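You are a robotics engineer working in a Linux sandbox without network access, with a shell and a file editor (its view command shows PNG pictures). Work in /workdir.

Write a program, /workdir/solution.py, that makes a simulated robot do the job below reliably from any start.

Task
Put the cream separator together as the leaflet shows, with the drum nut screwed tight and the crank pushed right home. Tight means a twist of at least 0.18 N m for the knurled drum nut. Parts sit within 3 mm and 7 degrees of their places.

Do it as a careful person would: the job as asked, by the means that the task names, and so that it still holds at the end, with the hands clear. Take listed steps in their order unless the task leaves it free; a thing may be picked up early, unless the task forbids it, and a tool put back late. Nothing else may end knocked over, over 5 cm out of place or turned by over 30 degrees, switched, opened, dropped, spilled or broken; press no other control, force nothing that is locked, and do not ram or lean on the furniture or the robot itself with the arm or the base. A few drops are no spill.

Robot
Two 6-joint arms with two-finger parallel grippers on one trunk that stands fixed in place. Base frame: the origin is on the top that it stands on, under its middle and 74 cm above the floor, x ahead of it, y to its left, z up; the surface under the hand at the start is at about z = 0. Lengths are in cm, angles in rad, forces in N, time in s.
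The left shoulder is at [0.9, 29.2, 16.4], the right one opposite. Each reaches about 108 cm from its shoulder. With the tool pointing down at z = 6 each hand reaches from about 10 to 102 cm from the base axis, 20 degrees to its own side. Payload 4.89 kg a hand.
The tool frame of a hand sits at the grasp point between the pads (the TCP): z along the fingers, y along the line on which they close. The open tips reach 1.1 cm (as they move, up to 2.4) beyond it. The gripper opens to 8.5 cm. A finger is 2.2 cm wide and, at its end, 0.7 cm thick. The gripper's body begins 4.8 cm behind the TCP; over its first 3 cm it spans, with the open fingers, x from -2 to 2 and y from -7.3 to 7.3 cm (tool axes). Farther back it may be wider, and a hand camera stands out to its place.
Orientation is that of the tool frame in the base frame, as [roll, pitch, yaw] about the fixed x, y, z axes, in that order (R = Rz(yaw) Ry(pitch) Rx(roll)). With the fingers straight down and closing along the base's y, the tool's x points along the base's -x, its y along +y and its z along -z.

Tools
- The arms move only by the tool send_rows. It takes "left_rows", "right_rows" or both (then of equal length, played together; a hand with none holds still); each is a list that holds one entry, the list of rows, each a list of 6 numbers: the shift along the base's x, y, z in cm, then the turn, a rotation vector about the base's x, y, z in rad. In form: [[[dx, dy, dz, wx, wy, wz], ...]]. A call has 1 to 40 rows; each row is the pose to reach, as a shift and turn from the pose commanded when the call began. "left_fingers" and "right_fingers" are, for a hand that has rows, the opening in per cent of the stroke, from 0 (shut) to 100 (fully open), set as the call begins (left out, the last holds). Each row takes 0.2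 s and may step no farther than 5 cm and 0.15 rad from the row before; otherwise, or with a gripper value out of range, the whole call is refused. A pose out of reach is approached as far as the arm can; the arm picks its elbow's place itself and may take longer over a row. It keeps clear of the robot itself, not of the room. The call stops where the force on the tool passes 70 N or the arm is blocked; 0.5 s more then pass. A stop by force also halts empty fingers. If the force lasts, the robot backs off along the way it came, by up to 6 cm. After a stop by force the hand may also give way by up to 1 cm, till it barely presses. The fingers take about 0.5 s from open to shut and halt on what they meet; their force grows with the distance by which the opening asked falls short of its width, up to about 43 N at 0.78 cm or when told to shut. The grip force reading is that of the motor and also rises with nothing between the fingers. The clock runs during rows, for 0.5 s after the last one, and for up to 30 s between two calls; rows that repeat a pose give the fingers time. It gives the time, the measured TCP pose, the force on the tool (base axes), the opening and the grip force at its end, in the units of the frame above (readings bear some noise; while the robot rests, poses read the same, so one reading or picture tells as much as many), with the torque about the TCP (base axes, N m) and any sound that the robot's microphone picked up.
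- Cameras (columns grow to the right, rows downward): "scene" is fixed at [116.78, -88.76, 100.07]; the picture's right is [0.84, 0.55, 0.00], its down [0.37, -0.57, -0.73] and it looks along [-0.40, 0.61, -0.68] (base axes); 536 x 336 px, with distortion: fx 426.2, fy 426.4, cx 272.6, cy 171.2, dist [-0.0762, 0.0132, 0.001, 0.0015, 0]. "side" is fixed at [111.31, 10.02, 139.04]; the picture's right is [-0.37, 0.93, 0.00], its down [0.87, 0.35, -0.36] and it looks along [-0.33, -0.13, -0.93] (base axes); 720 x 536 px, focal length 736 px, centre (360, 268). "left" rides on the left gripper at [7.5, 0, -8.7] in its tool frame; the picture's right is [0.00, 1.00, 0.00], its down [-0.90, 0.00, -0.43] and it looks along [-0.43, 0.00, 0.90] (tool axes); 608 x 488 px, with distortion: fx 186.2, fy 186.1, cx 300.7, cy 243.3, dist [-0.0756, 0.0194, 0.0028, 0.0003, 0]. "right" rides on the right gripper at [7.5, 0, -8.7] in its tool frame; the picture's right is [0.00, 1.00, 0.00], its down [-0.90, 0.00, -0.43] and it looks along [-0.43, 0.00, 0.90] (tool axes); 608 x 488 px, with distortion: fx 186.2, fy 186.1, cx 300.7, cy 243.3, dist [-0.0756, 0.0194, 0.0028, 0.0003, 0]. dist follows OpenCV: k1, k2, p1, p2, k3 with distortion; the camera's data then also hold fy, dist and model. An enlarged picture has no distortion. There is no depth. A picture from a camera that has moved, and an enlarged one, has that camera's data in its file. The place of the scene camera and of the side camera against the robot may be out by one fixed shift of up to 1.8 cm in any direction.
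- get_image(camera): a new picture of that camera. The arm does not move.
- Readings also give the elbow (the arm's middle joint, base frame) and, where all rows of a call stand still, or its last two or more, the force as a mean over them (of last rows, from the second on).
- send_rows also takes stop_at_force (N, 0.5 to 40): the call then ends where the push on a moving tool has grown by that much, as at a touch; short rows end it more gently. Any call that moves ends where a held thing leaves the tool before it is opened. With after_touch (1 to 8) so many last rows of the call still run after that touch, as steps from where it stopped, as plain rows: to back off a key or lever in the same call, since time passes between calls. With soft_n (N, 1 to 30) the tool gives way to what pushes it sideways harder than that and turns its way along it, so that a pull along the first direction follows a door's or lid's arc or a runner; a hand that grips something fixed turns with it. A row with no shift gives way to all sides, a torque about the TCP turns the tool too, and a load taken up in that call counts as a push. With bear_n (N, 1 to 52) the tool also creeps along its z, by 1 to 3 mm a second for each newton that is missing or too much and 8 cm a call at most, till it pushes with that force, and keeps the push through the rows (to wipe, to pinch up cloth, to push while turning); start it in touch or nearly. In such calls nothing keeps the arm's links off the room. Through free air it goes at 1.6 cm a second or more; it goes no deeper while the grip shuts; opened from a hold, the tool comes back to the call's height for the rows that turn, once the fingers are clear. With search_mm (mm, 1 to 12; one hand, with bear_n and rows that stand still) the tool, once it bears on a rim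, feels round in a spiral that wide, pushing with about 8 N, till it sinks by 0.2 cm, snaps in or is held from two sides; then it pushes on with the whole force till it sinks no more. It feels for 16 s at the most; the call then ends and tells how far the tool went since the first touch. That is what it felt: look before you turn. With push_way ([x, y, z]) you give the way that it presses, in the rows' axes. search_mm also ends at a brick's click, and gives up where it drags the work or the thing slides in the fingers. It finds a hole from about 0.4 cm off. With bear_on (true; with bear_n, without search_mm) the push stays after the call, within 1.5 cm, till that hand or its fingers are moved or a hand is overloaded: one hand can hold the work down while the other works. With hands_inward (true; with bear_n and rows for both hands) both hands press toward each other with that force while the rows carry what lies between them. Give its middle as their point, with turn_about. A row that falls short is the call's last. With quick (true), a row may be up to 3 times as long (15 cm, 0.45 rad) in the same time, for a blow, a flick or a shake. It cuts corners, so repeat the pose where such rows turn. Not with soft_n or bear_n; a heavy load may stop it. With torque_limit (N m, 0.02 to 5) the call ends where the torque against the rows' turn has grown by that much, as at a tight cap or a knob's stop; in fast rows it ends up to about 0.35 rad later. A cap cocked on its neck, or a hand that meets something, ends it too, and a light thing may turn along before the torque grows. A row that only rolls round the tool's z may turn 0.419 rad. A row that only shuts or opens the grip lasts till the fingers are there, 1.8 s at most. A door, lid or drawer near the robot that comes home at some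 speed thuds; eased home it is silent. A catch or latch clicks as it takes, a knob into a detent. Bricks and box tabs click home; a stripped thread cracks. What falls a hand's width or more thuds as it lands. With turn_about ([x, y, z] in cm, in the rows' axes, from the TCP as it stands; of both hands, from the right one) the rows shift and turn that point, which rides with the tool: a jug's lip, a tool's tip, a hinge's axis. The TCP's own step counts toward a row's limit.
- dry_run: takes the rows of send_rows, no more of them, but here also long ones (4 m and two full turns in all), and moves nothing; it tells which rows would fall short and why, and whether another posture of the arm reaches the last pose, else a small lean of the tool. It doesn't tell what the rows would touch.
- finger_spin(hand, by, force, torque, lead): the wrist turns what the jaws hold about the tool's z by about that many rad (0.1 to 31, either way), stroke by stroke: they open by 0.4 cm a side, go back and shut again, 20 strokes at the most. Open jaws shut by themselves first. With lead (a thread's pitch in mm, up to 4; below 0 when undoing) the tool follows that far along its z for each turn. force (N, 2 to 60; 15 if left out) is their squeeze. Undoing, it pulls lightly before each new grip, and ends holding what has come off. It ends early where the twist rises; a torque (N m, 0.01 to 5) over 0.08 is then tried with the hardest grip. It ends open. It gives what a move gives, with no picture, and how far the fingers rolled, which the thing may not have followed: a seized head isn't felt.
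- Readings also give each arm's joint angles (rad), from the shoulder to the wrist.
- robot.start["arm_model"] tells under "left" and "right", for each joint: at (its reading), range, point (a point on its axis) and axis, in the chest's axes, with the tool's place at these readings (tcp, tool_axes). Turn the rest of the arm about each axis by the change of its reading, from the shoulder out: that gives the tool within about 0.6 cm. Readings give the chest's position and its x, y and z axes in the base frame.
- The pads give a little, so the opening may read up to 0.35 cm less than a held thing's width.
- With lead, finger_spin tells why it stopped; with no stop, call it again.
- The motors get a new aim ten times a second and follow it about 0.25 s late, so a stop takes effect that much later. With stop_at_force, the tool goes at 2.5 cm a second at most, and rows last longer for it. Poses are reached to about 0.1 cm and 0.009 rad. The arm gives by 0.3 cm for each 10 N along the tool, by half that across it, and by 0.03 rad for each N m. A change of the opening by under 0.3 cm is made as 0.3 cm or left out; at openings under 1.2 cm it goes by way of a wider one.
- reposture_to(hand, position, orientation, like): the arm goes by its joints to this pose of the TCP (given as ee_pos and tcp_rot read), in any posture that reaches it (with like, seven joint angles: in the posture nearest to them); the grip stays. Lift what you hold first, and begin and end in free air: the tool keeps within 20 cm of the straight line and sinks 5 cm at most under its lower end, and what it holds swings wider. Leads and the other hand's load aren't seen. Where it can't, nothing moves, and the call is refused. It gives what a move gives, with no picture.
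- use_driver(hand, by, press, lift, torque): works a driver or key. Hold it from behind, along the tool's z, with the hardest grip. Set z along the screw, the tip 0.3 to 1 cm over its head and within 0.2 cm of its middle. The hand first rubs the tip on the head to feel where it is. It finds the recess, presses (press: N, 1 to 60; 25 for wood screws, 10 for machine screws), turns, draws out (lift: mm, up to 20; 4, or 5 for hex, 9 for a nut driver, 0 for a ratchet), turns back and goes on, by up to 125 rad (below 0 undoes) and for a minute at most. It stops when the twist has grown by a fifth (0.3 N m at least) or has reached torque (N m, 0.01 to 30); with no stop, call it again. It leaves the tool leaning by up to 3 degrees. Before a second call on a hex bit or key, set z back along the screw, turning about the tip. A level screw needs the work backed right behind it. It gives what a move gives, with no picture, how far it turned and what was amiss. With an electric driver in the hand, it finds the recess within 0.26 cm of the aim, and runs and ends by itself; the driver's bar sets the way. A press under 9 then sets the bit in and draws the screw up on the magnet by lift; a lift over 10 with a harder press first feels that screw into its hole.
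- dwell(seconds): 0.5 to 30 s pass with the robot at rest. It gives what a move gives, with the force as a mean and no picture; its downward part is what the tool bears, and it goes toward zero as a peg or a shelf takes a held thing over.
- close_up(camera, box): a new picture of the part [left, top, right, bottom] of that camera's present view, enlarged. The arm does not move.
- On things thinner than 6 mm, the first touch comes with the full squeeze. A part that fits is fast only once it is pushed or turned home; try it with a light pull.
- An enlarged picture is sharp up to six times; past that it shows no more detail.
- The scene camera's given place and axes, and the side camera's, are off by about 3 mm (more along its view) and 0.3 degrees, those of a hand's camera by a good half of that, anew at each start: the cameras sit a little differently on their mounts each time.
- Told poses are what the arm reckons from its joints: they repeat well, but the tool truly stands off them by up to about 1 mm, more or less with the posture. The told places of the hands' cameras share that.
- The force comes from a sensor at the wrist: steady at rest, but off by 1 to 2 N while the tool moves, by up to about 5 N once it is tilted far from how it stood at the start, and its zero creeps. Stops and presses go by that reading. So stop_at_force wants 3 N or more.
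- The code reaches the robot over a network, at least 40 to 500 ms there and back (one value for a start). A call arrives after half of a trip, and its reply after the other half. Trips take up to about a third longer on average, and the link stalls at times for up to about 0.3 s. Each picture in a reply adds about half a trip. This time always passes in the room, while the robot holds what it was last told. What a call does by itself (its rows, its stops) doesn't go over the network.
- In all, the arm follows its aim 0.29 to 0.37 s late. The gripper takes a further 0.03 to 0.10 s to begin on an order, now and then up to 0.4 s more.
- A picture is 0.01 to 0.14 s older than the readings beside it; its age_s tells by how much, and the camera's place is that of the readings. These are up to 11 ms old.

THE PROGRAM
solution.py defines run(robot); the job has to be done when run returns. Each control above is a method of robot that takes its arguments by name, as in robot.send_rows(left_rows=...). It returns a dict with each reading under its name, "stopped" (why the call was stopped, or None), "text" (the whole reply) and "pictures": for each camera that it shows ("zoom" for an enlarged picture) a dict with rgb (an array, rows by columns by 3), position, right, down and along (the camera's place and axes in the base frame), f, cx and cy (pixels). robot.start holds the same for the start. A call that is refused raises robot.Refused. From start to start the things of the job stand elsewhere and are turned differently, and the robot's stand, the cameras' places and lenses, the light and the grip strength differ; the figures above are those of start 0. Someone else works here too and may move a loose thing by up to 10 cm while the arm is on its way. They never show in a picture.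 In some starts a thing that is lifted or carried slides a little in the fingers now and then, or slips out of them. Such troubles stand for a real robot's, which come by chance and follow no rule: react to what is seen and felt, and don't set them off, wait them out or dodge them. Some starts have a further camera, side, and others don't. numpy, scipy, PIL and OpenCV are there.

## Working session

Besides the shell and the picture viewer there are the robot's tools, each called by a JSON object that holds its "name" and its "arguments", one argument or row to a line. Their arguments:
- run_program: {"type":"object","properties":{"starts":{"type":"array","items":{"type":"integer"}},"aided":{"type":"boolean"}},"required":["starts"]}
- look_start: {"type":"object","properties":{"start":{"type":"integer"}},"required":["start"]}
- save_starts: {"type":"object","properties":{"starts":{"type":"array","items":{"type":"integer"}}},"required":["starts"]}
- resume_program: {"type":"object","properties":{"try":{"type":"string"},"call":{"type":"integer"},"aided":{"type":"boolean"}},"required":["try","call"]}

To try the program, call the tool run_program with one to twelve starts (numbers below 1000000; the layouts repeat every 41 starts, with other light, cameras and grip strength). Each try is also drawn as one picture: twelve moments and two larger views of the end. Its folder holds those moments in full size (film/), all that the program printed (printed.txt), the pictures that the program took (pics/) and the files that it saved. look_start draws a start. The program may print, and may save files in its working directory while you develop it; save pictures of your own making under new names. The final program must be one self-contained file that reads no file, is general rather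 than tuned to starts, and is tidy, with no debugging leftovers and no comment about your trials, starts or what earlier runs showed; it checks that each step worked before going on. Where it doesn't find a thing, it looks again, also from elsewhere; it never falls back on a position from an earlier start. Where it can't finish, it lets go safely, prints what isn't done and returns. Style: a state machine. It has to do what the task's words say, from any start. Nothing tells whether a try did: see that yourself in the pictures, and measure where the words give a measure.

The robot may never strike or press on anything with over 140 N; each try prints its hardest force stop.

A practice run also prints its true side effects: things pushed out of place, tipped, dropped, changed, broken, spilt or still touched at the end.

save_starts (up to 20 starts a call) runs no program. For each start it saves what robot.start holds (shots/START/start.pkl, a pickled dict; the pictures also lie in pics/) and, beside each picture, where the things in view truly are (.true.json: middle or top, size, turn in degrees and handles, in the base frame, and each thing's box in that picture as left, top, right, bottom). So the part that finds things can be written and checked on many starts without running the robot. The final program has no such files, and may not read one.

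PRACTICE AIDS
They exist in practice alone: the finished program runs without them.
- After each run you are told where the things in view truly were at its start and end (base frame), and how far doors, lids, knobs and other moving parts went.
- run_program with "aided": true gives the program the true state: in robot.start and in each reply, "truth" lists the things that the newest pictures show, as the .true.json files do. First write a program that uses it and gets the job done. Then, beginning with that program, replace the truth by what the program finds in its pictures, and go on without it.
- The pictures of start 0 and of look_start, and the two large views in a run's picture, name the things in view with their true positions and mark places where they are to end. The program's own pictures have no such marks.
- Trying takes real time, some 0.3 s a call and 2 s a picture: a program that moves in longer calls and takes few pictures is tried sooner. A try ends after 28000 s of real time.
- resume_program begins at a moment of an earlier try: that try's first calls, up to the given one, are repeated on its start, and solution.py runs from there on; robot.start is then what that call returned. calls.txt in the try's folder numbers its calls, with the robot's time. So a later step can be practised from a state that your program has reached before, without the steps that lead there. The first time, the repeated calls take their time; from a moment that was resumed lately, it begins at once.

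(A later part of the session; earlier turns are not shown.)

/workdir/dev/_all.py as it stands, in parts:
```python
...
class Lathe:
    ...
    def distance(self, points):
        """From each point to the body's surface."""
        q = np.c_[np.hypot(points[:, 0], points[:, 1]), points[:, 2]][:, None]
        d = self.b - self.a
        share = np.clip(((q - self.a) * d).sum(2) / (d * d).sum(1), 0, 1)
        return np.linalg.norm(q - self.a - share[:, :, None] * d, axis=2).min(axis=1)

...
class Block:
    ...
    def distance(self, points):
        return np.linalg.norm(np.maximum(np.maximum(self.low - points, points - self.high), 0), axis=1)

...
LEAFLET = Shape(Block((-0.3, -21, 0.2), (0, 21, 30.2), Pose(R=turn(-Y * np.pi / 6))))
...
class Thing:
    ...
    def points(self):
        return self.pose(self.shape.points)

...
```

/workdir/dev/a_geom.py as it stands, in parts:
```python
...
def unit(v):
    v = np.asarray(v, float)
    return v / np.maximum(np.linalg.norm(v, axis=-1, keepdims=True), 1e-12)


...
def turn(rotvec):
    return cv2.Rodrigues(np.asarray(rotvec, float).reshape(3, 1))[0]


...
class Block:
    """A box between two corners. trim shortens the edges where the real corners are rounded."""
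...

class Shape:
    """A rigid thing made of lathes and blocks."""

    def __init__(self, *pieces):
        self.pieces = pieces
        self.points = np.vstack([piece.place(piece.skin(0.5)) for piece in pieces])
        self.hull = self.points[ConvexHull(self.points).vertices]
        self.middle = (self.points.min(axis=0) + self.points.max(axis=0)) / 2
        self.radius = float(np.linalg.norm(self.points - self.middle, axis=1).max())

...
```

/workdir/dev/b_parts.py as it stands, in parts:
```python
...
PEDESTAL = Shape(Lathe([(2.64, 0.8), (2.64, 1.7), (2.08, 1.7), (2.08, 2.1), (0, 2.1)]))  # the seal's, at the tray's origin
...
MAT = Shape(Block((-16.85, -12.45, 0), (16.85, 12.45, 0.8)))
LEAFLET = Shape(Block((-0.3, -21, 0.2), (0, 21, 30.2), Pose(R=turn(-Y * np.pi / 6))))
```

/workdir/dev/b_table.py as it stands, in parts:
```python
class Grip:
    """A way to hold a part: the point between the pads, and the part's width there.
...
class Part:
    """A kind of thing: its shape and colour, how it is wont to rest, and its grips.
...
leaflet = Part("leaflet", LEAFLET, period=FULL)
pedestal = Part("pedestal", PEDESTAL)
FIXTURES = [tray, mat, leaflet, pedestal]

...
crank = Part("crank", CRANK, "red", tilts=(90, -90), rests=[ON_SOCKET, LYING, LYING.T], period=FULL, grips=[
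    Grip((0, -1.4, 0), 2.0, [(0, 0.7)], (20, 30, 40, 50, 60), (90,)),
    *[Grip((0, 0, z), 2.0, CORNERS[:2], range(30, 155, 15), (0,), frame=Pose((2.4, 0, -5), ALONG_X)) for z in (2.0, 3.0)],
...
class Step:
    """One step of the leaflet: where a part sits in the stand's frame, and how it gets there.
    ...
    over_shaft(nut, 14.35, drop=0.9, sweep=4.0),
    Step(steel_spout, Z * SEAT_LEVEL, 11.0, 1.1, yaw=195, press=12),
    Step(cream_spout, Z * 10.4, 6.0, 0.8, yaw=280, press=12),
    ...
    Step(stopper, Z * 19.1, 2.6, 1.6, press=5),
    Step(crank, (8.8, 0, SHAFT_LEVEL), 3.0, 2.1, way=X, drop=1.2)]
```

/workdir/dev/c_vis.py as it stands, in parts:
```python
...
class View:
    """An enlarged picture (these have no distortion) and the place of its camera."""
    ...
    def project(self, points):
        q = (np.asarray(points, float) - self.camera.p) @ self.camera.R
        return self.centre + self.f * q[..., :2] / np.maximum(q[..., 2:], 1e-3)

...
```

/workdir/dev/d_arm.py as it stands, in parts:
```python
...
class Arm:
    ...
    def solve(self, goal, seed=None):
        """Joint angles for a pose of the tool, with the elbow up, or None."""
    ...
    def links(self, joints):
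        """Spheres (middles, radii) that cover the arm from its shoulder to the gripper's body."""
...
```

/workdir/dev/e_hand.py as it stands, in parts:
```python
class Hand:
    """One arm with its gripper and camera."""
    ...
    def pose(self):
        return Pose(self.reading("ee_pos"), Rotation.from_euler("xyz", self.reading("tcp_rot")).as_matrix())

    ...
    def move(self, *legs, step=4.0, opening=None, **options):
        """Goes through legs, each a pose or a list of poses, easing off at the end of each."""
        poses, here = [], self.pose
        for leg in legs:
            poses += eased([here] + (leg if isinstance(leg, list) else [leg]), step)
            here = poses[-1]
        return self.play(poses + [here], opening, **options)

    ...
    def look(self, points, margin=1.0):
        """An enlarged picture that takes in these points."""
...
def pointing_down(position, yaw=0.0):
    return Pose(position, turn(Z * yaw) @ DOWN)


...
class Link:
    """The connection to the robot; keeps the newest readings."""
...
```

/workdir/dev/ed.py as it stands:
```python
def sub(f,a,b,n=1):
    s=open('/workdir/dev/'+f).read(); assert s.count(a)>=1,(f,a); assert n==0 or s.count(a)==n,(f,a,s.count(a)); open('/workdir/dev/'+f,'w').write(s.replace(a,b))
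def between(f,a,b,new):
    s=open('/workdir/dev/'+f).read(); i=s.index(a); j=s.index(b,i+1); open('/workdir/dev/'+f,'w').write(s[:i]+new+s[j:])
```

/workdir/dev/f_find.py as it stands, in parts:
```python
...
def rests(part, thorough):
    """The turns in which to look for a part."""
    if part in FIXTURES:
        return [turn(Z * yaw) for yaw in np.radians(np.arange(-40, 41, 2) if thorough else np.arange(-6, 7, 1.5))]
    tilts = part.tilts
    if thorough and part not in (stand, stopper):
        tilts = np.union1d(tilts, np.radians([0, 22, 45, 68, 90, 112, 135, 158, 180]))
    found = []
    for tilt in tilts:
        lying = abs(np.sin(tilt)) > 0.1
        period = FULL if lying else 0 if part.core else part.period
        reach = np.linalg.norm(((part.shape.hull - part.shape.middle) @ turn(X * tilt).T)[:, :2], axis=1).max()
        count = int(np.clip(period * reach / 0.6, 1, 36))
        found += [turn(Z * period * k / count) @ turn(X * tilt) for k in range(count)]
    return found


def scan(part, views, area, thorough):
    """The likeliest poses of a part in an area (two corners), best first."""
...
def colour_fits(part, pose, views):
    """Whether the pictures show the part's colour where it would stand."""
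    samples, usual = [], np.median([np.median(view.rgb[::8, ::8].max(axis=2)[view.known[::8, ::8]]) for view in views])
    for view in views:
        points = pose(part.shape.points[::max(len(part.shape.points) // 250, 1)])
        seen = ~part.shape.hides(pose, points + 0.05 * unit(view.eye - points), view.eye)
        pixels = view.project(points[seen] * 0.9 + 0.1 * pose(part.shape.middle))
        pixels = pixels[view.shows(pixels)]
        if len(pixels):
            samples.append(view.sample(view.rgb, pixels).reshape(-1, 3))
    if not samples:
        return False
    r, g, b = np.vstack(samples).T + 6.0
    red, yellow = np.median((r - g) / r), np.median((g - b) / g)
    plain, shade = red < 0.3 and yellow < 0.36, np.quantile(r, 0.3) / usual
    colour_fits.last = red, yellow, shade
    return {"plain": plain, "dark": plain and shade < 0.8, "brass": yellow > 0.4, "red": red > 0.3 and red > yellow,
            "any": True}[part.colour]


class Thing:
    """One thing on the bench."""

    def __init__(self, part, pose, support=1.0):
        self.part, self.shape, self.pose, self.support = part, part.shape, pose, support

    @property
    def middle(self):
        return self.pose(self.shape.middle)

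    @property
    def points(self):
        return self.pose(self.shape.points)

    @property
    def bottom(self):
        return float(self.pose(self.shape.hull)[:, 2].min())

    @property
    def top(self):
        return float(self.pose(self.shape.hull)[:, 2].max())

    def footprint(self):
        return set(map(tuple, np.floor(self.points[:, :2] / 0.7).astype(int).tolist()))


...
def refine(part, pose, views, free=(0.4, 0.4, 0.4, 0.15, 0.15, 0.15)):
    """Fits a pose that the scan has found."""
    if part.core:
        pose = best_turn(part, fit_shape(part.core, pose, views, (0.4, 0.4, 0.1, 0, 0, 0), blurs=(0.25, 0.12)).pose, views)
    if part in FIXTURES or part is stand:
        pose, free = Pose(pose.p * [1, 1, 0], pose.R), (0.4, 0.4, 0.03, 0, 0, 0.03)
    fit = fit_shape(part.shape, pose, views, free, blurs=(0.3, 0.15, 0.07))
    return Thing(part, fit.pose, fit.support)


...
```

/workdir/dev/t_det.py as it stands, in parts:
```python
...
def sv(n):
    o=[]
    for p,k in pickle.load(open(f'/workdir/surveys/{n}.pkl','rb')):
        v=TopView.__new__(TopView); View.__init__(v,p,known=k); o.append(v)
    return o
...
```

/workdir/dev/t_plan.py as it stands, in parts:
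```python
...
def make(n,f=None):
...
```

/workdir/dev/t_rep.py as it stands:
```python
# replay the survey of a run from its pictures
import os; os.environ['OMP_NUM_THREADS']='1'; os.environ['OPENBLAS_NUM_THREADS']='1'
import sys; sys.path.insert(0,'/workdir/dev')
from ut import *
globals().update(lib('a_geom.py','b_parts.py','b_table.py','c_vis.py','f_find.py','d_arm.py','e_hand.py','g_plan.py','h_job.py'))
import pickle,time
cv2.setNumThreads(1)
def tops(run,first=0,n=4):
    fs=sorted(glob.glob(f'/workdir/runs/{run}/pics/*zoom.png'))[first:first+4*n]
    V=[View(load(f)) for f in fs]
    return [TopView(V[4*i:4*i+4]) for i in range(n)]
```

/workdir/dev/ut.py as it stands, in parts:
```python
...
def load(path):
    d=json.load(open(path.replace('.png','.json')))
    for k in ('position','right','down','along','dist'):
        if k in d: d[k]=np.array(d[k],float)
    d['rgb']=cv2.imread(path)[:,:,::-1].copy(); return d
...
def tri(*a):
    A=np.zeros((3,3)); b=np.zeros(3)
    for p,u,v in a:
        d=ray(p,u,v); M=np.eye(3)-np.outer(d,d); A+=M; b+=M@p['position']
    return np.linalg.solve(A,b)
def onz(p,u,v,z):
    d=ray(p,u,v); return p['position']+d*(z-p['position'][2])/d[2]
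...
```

View /workdir/pics/m.png

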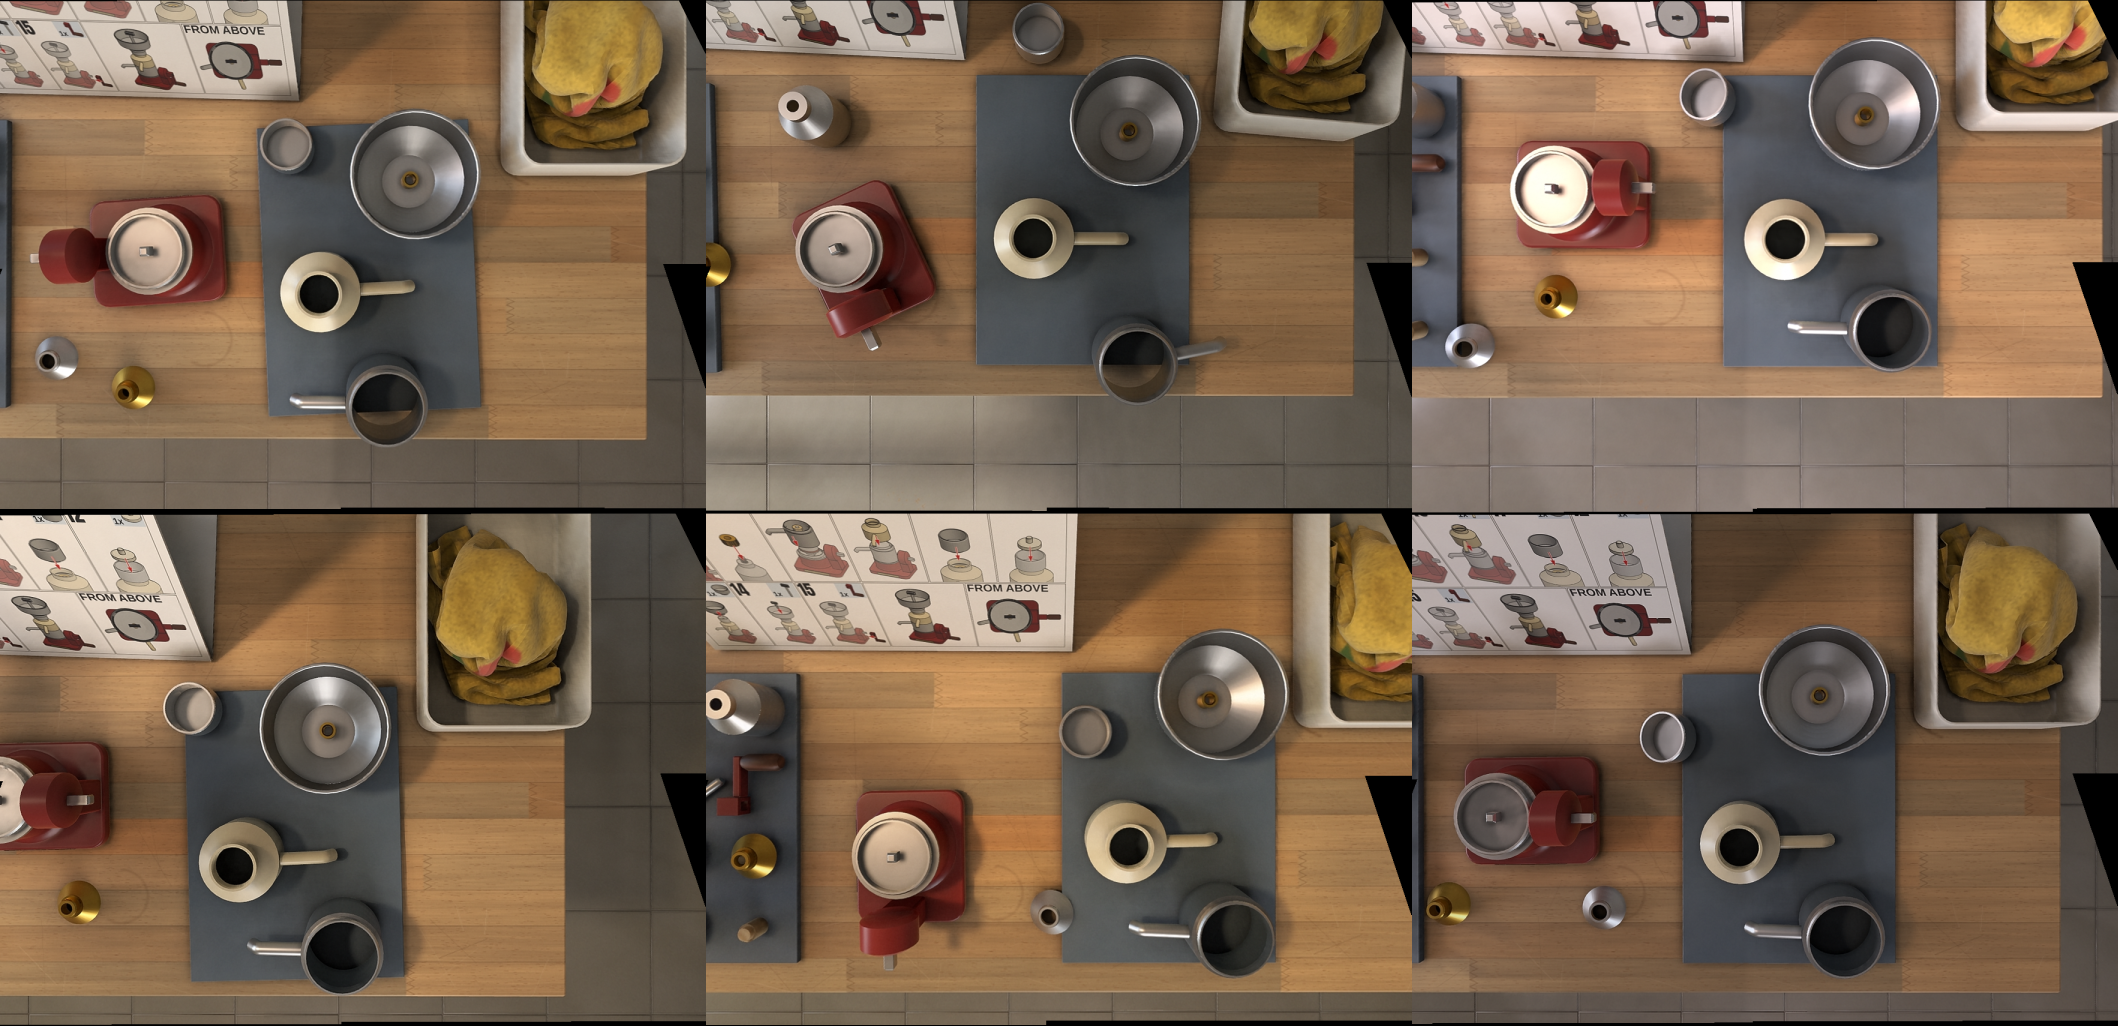

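```bash
cd /workdir/dev; cat > e19.py <<'E'

def run(robot):
    link=Link(robot); R,L=Hand(link,'right'),Hand(link,'left')
    p=robot.start['pictures']['scene']; v=View(p)
    st=[t for t in robot.start['truth'] if 'stand' in t['name']][0]
    u=v.project(np.array(st['centre'])+Z*6); w,h=v.size/6
    robot.close_up(camera='scene',box=[int(u[0]-w/2),int(u[1]-h/2),int(u[0]+w/2),int(u[1]+h/2)])
    R.move(pointing_down([28,-46,45])); L.move(pointing_down([50,12,42]),opening=8.5); L.move(pointing_down([45,45,42],1.57))
    L.look([[x,y,0] for x in (10,50) for y in (45,80)],0)
    L.move(pointing_down([35,50,42],1.57))
    L.look([[x,y,0] for x in (10,50) for y in (45,80)],0)
    print(v.eye,v.f,v.size)
E
cat a_geom.py b_parts.py b_table.py c_vis.py f_find.py d_arm.py e_hand.py e19.py > ../solution.py
```

```text
(no output)
```

{"name": "run_program", "arguments": {
  "starts": [12,31],
  "aided": true
}}

```text
start 12: the program ran to its end; ended at 13 s after 7 calls; force stops 0; side effects: none; picture: runs/029_start12/film.png
truly, at the start (base frame, cm): separator stand middle [44.9, 9.5, 5.2], turned 88.0 degrees; drum bottom middle [30.6, -35.8, 5.7], turned -42.0 degrees; drum seal middle [34.4, -25.2, 1.9], turned 90.0 degrees; milk distributor middle [34.4, -16.8, 3.1], turned 90.0 degrees; cone disc middle [64.8, -35.6, 1.4], turned 125.0 degrees; cone disc middle [59.6, -25.2, 2.5], turned 90.0 degrees; cone disc middle [59.6, -16.8, 2.5], turned 90.0 degrees; cone disc middle [57.9, 19.8, 0.8], turned -62.0 degrees; cone disc middle [51.2, -33.6, 2.5], turned 90.0 degrees; cone disc middle [51.2, -25.2, 2.5], turned 90.0 degrees; cone disc middle [51.2, -16.8, 2.5], turned 90.0 degrees; brass cone middle [55.8, 10.1, 1.1], turned -177.0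 degrees; drum hood middle [34.4, -8.4, 4.0], turned 90.0 degrees; milk float middle [43.6, -31.0, 1.8], turned 160.0 degrees; milk stopper middle [41.3, -19.9, 1.4], turned 73.0 degrees; separator crank middle [42.9, -8.5, 1.8], turned 90.0 degrees
truly, at the end (base frame, cm): separator stand middle [44.9, 9.5, 5.2], turned 88.0 degrees; drum bottom middle [30.6, -35.8, 5.7], turned -42.0 degrees; drum seal middle [34.4, -25.2, 1.9], turned 90.0 degrees; milk distributor middle [34.4, -16.8, 3.1], turned 90.0 degrees; cone disc middle [64.8, -35.6, 1.4], turned 125.0 degrees; cone disc middle [59.6, -25.2, 2.5], turned 90.0 degrees; cone disc middle [59.6, -16.8, 2.5], turned 90.0 degrees; cone disc middle [57.9, 19.8, 0.8], turned -62.0 degrees; cone disc middle [51.2, -33.6, 2.5], turned 90.0 degrees; cone disc middle [51.2, -25.2, 2.5], turned 90.0 degrees; cone disc middle [51.2, -16.8, 2.5], turned 90.0 degrees; brass cone middle [55.8, 10.1, 1.1], turned -177.0 degrees; drum hood middle [34.4, -8.4, 4.0], turned 90.0 degrees; milk float middle [43.6, -31.0, 1.8], turned 160.0 degrees; milk stopper middle [41.3, -19.9, 1.4], turned 73.0 degrees; separator crank middle [42.9, -8.5, 1.8], turned 90.0 degrees
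[138.46  85.84 141.53] 426.2 [536 336]

start 31: the program ran to its end; ended at 14 s after 7 calls; force stops 0; side effects: none; picture: runs/029_start31/film.png
truly, at the start (base frame, cm): separator stand middle [62.5, 14.5, 5.2], turned 1.0 degrees; drum bottom middle [36.5, -30.7, 4.6], turned 178.0 degrees; drum seal middle [44.4, -20.2, 1.9], turned 90.0 degrees; milk distributor middle [47.3, -13.5, 3.1], turned -87.0 degrees; cone disc middle [73.2, -33.0, 1.3], turned -79.0 degrees; cone disc middle [69.6, -20.2, 2.5], turned 90.0 degrees; cone disc middle [69.6, -11.8, 2.5], turned 90.0 degrees; cone disc middle [68.1, 30.6, 1.3], turned -20.0 degrees; cone disc middle [57.5, -33.7, 1.4], turned -127.0 degrees; cone disc middle [61.2, -20.2, 2.5], turned 90.0 degrees; cone disc middle [61.2, -11.8, 2.5], turned 90.0 degrees; brass cone middle [61.2, -3.4, 2.8], turned 90.0 degrees; drum hood middle [44.4, -3.4, 4.0], turned 90.0 degrees; milk float middle [53.2, -19.0, 1.8], turned -10.0 degrees; milk stopper middle [54.7, -10.4, 1.4], turned 36.0 degrees; separator crank middle [52.9, -3.5, 1.8], turned 90.0 degrees
truly, at the end (base frame, cm): separator stand middle [62.5, 14.5, 5.2], turned 1.0 degrees; drum bottom middle [36.5, -30.7, 4.6], turned 178.0 degrees; drum seal middle [44.4, -20.2, 1.9], turned 90.0 degrees; milk distributor middle [47.3, -13.5, 3.1], turned -87.0 degrees; cone disc middle [73.2, -33.0, 1.3], turned -79.0 degrees; cone disc middle [69.6, -20.2, 2.5], turned 90.0 degrees; cone disc middle [69.6, -11.8, 2.5], turned 90.0 degrees; cone disc middle [68.1, 30.6, 1.3], turned -20.0 degrees; cone disc middle [57.5, -33.7, 1.4], turned -127.0 degrees; cone disc middle [61.2, -20.2, 2.5], turned 90.0 degrees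; cone disc middle [61.2, -11.8, 2.5], turned 90.0 degrees; brass cone middle [61.2, -3.4, 2.8], turned 90.0 degrees; drum hood middle [44.4, -3.4, 4.0], turned 90.0 degrees; milk float middle [53.2, -19.0, 1.8], turned -10.0 degrees; milk stopper middle [54.7, -10.4, 1.4], turned 36.0 degrees; separator crank middle [52.9, -3.5, 1.8], turned 90.0 degrees
[118.25  94.85 104.17] 426.2 [536 336]
```

```bash
cd /workdir/dev; python3 ut.py ../pics/m.png 3 1.0 ../runs/029_start{12,31}/pics/*zoom.png; python3 - <<'E'
import pickle,numpy as np
print([int(np.linalg.norm(np.array(pickle.load(open(f'/workdir/shots/{n}/start.pkl','rb'))['pictures']['scene']['position'])-[52,8,10])) for n in range(40)])
E
ls ../runs/029_start12/pics/*zoom.png
```

```text
[147, 103, 107, 138, 115, 101, 92, 99, 107, 105, 121, 105, 175, 102, 104, 137, 131, 98, 106, 107, 108, 121, 143, 104, 143, 98, 104, 113, 93, 106, 102, 144, 96, 148, 105, 105, 119, 108, 140, 180]
../runs/029_start12/pics/001_zoom.png
../runs/029_start12/pics/006_zoom.png
../runs/029_start12/pics/009_zoom.png
```

View /workdir/pics/m.png

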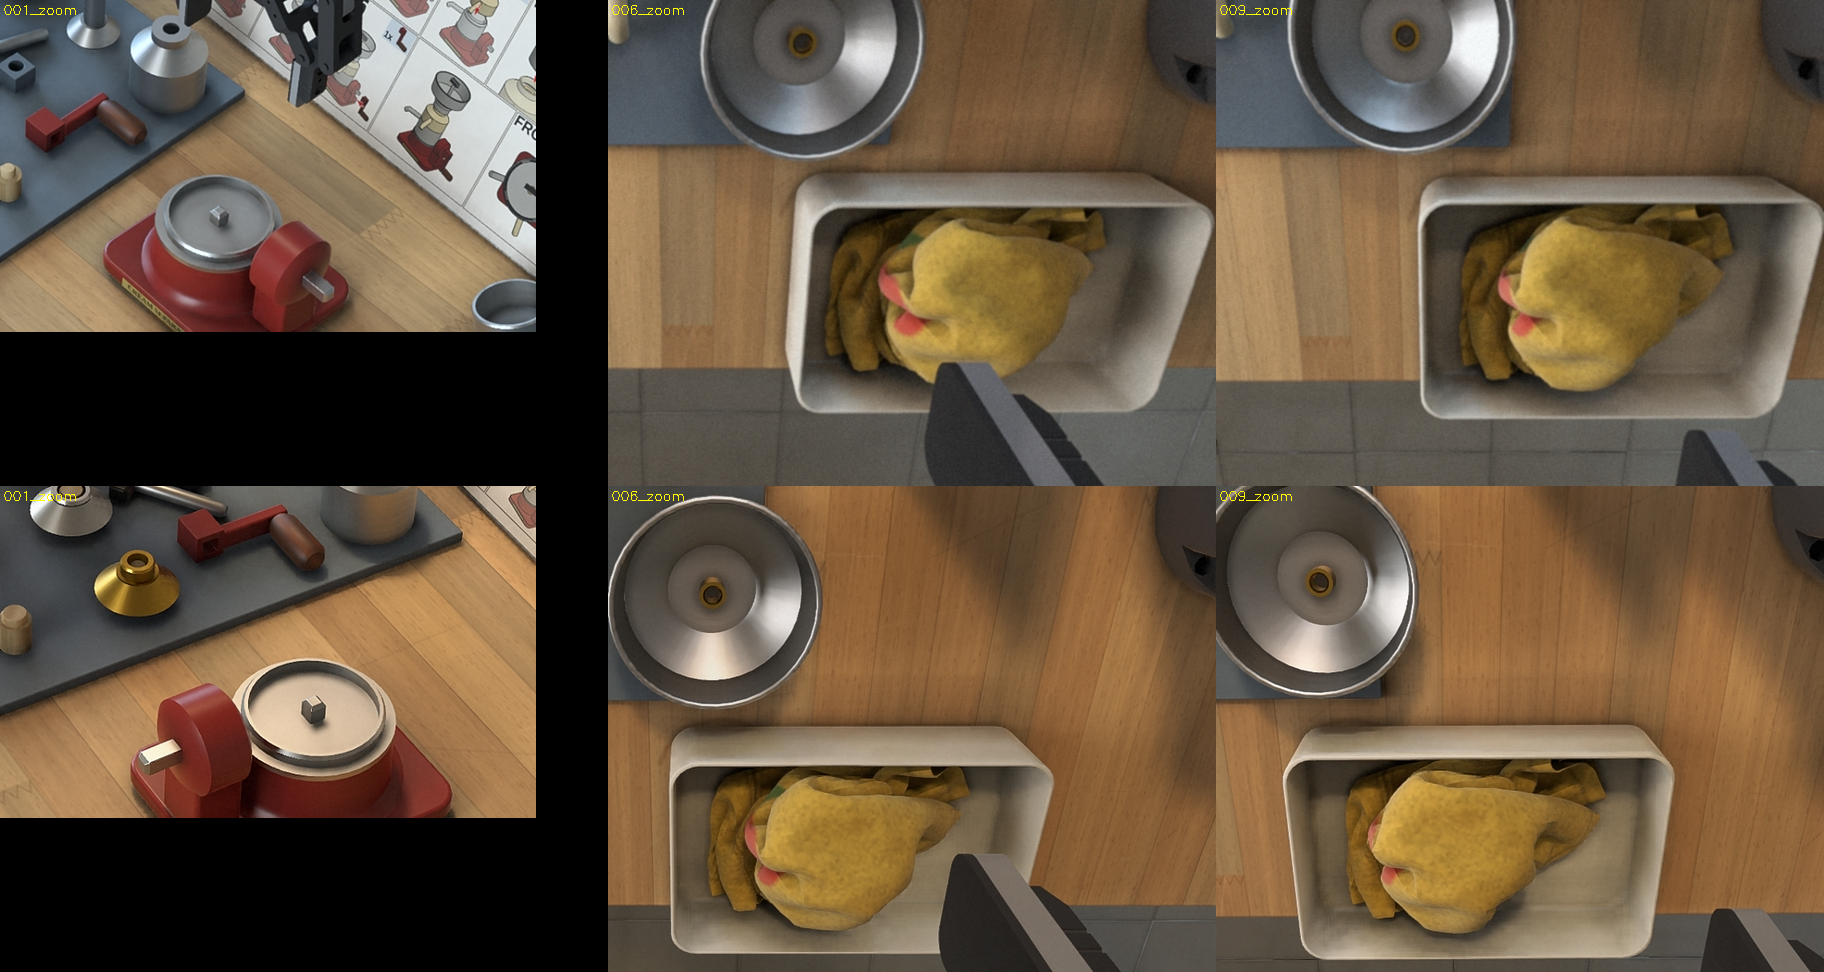

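```bash
cd /workdir/dev; python3 - <<'E'
from ut import *
np.set_printoptions(suppress=True,precision=1)
a,b=[load(f'/workdir/runs/029_start31/pics/00{k}_zoom.png') for k in (6,9)]
for nm,(u,v),(u2,v2) in (('near-left',(69,286),(73,286)),('near-right',(440,286),(453,286)),('far-left',(70,461),(91,467)),('bot near-left',(70,248),(91,246)),('bot near right',(400,246),(424,245))):
    print(nm,tri((a,u,v),(b,u2,v2)))
for z in (9,10,11):
    print(z,[onz(b,u,v,z)[:2] for u,v in ((68,300),(458,300),(260,280),(260,473))])
print([onz(b,u,v,0)[:2] for u,v in ((86,255),(432,255),(260,239))])
E
```

```text
near-left [45.7 60.3  6.6]
near-right [19.2 60.8  5.7]
far-left [45.7 74.9  7.8]
bot near-left [45.6 59.7  0.7]
bot near right [20.2 59.6  1. ]
9 [array([45.7, 60.5]), array([19.9, 60.7]), array([33. , 59.2]), array([32.8, 74.7])]
10 [array([45.4, 60.1]), array([20.3, 60.2]), array([33.1, 58.8]), array([32.9, 73.9])]
11 [array([45.2, 59.7]), array([20.7, 59.8]), array([33.1, 58.4]), array([32.9, 73.1])]
[array([46.2, 60.6]), array([19.2, 60.7]), array([32.6, 59.4])]
```

```bash
cd /workdir/dev; python3 - <<'E'
from t_plan import *
np.set_printoptions(suppress=True,precision=1)
for n in (0,3,7,12,13,20,21,25,28,31,34,38):
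    J=make(n); lf=[t for t in J.fixtures if t.part is leaflet][0]; R,L=J.hands; o=[]
    def cl(h,p):
        j=h.arm.solve(pointing_down(p))
        if j is None: return '--'
        m,r=h.arm.links(j); return '%.1f(%.2f)'%((LEAFLET.distance(lf.pose,m)-r).min(),j[1])
    for t in J.loose:
        if t.part in (steel_spout,cream_spout,chamber,tank):
            p=t.pose(t.part.grips[0].point)+Z*1.5; o.append('%s %s|%s'%(t.part.name[:5],cl(L,p),cl(R,p)))
    p=J.machine.pose.p+Z*9
    print(n,L.arm.points[0][:2],lf.pose.p[:2],'  '.join(sorted(o)),' stand',cl(L,p),cl(R,p),'over',cl(L,(57,32,42)),cl(L,(53,9,42)),'park',cl(L,(28,46,45)))
E
```

```text
0 [ 6. 42.] [32.6  4.5] cream 6.0(0.23)|2.1(1.02)  float 6.6(-0.01)|8.6(0.74)  steel 3.7(0.44)|--  tank 5.2(0.02)|-2.3(1.15)  stand 8.5(0.29) 11.5(0.57) over 6.9(0.04) 10.0(0.18) park 1.4(-0.66)
3 [ 6. 42.] [27.2 -0.1] cream 5.5(0.10)|-0.2(0.93)  float 4.0(-0.51)|4.0(0.75)  steel 3.3(0.34)|--  tank 2.2(-0.17)|-3.9(1.10)  stand 7.4(0.30) 6.0(0.55) over 4.8(0.04) 8.4(0.18) park 3.9(-0.66)
7 [ 6. 42.] [37.8 14.6] cream 7.1(0.29)|--  float 8.8(0.11)|11.4(0.93)  steel 3.1(0.54)|--  tank 6.4(0.10)|--  stand 9.9(0.38) 20.4(0.62) over 10.3(0.04) 13.1(0.18) park 3.0(-0.66)
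12 [ 6. 42.] [27.1  5.6] cream 1.2(0.08)|2.8(1.07)  float 5.2(-0.16)|8.7(0.71)  steel -0.1(0.36)|--  tank -1.9(-0.17)|--  stand 5.2(0.23) 12.5(0.45) over 1.9(0.04) 5.0(0.18) park -1.8(-0.66)
13 [ 6. 42.] [27.9 15.7] cream -0.0(0.08)|10.8(1.08)  float 4.8(-0.15)|9.3(0.71)  steel -3.6(0.27)|--  tank -1.8(-0.24)|4.4(1.22)  stand 4.6(0.18) 19.9(0.48) over 1.0(0.04) 4.1(0.18) park -5.1(-0.66)
20 [ 6. 42.] [37.   5.4] cream 7.5(0.29)|--  float 7.6(0.00)|6.4(0.91)  steel 5.5(0.47)|--  tank 6.4(0.03)|--  stand 9.6(0.43) 14.7(0.54) over 9.8(0.04) 12.8(0.18) park 3.3(-0.66)
21 [ 6. 42.] [37.2 -5.5] cream 15.5(0.40)|1.7(0.92)  float 7.6(0.22)|9.1(0.61)  steel 14.2(0.52)|--  tank 14.4(0.13)|3.8(0.93)  stand 14.7(0.56) 10.0(0.40) over 15.0(0.04) 19.4(0.18) park 11.9(-0.66)
25 [ 6. 42.] [27.8  3.1] cream 2.8(0.08)|-1.0(1.07)  float 5.8(-0.07)|6.4(0.72)  steel 0.7(0.27)|--  tank -0.5(-0.17)|--  stand 5.9(0.27) 9.6(0.49) over 3.5(0.04) 6.4(0.18) park 1.3(-0.66)
28 [ 6. 42.] [26.7  0.2] cream 5.0(0.11)|0.3(0.94)  float 8.1(-0.02)|5.9(0.63)  steel 2.8(0.28)|--  tank 1.5(-0.36)|-1.7(1.01)  stand 8.6(0.20) 8.1(0.42) over 4.4(0.04) 7.8(0.18) park 3.6(-0.66)
31 [ 6. 42.] [36.8 13. ] cream 5.6(0.27)|--  float 8.1(0.09)|5.0(1.09)  steel 2.1(0.48)|--  tank 4.9(0.02)|--  stand 7.7(0.41) 15.7(0.80) over 9.5(0.04) 12.4(0.18) park 2.3(-0.66)
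34 [ 6. 42.] [36.8  6.4] cream 6.8(0.29)|--  float 9.0(0.08)|5.3(0.95)  steel 4.7(0.47)|--  tank 6.1(0.09)|--  stand 8.9(0.37) 12.5(0.68) over 9.3(0.04) 12.4(0.18) park 2.7(-0.66)
38 [ 6. 42.] [37.8  2. ] cream 10.8(0.30)|-1.9(1.14)  float 9.7(0.21)|8.7(0.76)  steel 8.8(0.47)|--  tank 10.0(-0.01)|0.6(1.12)  stand 11.6(0.46) 12.5(0.55) over 12.4(0.04) 15.5(0.18) park 6.3(-0.66)
```

```bash
cd /workdir/dev; cp -r /workdir/dev /workdir/dev_bak1 2>/dev/null; python3 - <<'E'
from ed import *
# shapes and table
sub('b_parts.py','LEAFLET = Shape(','TUB = Shape(Block((-13.4, -8.1, 0), (13.4, 8.1, 8), trim=2))\nLEAFLET = Shape(')
sub('b_table.py','pedestal = Part("pedestal", PEDESTAL)\nFIXTURES = [tray, mat, leaflet, pedestal]','tub = Part("tub", TUB, period=np.pi)\npedestal = Part("pedestal", PEDESTAL)\nFIXTURES = [tray, mat, leaflet, tub, pedestal]')
between('b_table.py','    Step(steel_spout,','    Step(crank,','''    Step(steel_spout, Z * 5.9, 10.5, 0.7, yaw=195, press=8),
    Step(cream_spout, Z * 11.0, 5.4, 0.7, yaw=280, press=8),
    Step(chamber, Z * 16.1, 1.6, 0.7, press=8),
    Step(milk_float, Z * 17.1, 3.0, 2.3),
    Step(tank, Z * 18.6, 1.8, 0.8, press=8),
    Step(stopper, Z * 19.6, 2.6, 1.6, press=5),
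''')
sub('b_table.py','''    Grip((0, -1.4, 0), 2.0, [(0, 0.7)], (20, 30, 40, 50, 60), (90,)),''','''    Grip((0, -1.4, 0), 2.0, [(0, 0.7)], range(10, 65, 10), (90,)),
    *[Grip((1.95, 0, z), 0.9, [(0.7, 0.4), (0.4, 0.6)], (45, 55, 65), (0,), gap=0.35, cost=1) for z in (-2.3, -2.7)],''')
sub('a_geom.py','''class Shape:
''','''class Balls:
    """Spheres that may hide other things."""

    def __init__(self, middles, radii):
        self.middles, self.radii = middles, radii

    def hides(self, pose, points, eye):
        sight, gap = unit(eye - points)[:, None], pose(self.middles) - points[:, None]
        return ((np.linalg.norm(np.cross(gap, sight), axis=2) < self.radii) & ((gap * sight).sum(axis=2) > 0)).any(axis=1)


class Shape:
''')
# finding
sub('f_find.py','''        return [turn(Z * yaw) for yaw in np.radians(np.arange(-40, 41, 2) if thorough else np.arange(-6, 7, 1.5))]''',
'''        return [turn(Z * yaw) for yaw in np.radians(np.arange(-40, 41, 2) if thorough else np.arange(-7.5, 8, 1.5))]''')
sub('f_find.py','''    colour_fits.last = red, yellow, shade\n''','')
sub('f_find.py','''class Thing:''','''def stands_out(shape, pose, views):
    """How much less warm in colour (0 to 1) a fixture's outline is than the wooden bench beside it."""
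    inner, outer, reach = [], [], np.ones((21, 21))
    for view in views:
        mask = cv2.fillConvexPoly(np.zeros(view.known.shape, np.uint8), cv2.convexHull(view.project(pose(shape.hull)).astype(np.int32)), 1)
        for found, ring in ((inner, mask > cv2.erode(mask, reach)), (outer, mask < cv2.dilate(mask, reach))):
            r, _, b = view.rgb[ring & view.known].T + 6.0
            found += list((r - b) / (r + b))
    return float(np.clip((np.mean(outer) - np.mean(inner)) / 0.25, 0, 1)) if inner and outer else 0.0


class Thing:''')
sub('f_find.py','''    return Thing(part, fit.pose, fit.support)
''','''    return Thing(part, fit.pose, fit.support * (stands_out(part.shape, fit.pose, views) if part in FIXTURES else 1))
''')
E
cat > t_fix.py <<'E'
from t_det import *
from multiprocessing import Pool
import t_rep
def job(n):
    if isinstance(n,int): A,C,B,D=sv(n)
    else: A,B,C,D=t_rep.tops(n)
    o=str(n)
    for part,views,area in ((leaflet,[D],((20,-20),(48,30))),(tray,[A,B],((25,-50),(55,-10))),(mat,[C,D],((35,15),(70,55))),(tub,[C],((10,35),(50,80)))):
        c=sorted([refine(part,p,views) for p in scan(part,views,np.array(area),part is leaflet)],key=lambda t:-t.support)
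        c=[c[0]]+[t for t in c if np.linalg.norm(t.pose.p-c[0].pose.p)>1][:1] if c else []
        o+=' | %s '%part.name[:4]+' '.join('%s %.0f s%.2f'%(np.round(t.pose.p[:2],1).tolist(),np.degrees(t.pose.yaw),t.support) if t is c[0] else '(%.2f)'%t.support for t in c)
    print(o,flush=True)
Pool(2).map(job,[0,3,7,12,13,20,21,25,28,31,34,38,'028_start12','028_start0'],1)
E
python3 t_fix.py
```

```text
3 | leaf [27.1, -0.1] -3 s0.71 (0.34) | tray [35.9, -29.7] 2 s0.45 (0.16) | mat [47.0, 34.7] -0 s0.39 (0.18) | tub [23.8, 59.0] -5 s0.20 (0.15)
0 | leaf [32.0, 4.9] -2 s0.22 (0.19) | tray [39.6, -30.1] 0 s0.48 (0.15) | mat [52.8, 33.8] 2 s0.45 (0.18) | tub [28.4, 57.3] 0 s0.19 (0.05)
7 | leaf [37.9, 6.9] 0 s0.53 (0.11) | tray [44.4, -25.0] 0 s0.49 (0.13) | mat [57.0, 39.3] -0 s0.46 (0.18) | tub [33.0, 61.9] -0 s0.14 (0.05)
12 | leaf [27.3, 5.7] -2 s0.48 (0.26) | tray [34.5, -25.2] 0 s0.38 (0.10) | mat [46.9, 39.4] -0 s0.33 (0.15) | tub [23.0, 61.9] 1 s0.12 (0.11)
13 | leaf [27.3, -2.3] -2 s0.28 (0.27) | tray [34.3, -25.3] -0 s0.45 (0.13) | mat [47.2, 39.7] 0 s0.33 (0.17) | tub [23.1, 62.8] 0 s0.29 (0.14)
20 | leaf [36.5, 5.6] 2 s0.26 (0.18) | tray [44.3, -25.0] 0 s0.43 (0.12) | mat [57.0, 39.3] -0 s0.42 (0.26) | tub [33.2, 61.8] 1 s0.13 (0.12)
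21 | leaf [37.5, -5.7] -3 s0.38 (0.29) | tray [44.7, -39.0] -0 s0.40 (0.12) | mat [58.9, 25.1] 1 s0.35 (0.22) | tub [33.1, 47.6] 0 s0.20 (0.11)
25 | leaf [27.6, 2.2] 0 s0.36 (0.35) | tray [34.5, -25.0] 0 s0.51 (0.15) | mat [47.2, 39.6] 0 s0.36 (0.14) | tub [23.0, 62.2] 1 s0.16 (0.03)
31 | leaf [36.8, 13.2] -0 s0.31 (0.16) | tray [44.5, -20.4] -0 s0.32 (0.09) | mat [56.9, 44.9] 0 s0.39 (0.20) | tub [33.1, 68.0] -0 s0.30 (0.18)
28 | leaf [26.9, 0.0] -4 s0.30 (0.30) | tray [34.5, -30.1] 0 s0.50 (0.17) | mat [47.3, 34.6] -0 s0.35 (0.19) | tub [24.2, 58.9] -5 s0.13 (0.03)
34 | leaf [36.9, 6.4] 2 s0.28 (0.24) | tray [44.2, -25.3] 0 s0.51 (0.15) | mat [56.8, 39.6] -0 s0.43 (0.22) | tub [33.1, 62.6] 1 s0.25 (0.09)
38 | leaf [37.1, 2.4] -0 s0.37 (0.19) | tray [44.4, -30.2] -0 s0.46 (0.14) | mat [56.9, 34.7] 0 s0.39 (0.24) | tub [32.8, 57.4] -0 s0.13 (0.06)
028_start12 | leaf [30.7, 5.4] -13 s0.48 (0.19) | tray [34.5, -25.2] 0 s0.39 (0.09) | mat [46.9, 39.4] -0 s0.35 (0.15) | tub [23.1, 62.1] -0 s0.12 (0.01)
028_start0 | leaf [33.6, 4.6] -4 s0.76 (0.17) | tray [39.6, -30.1] 0 s0.48 (0.15) | mat [52.8, 33.8] 2 s0.47 (0.23) | tub [28.4, 57.3] 0 s0.20 (0.06)
```

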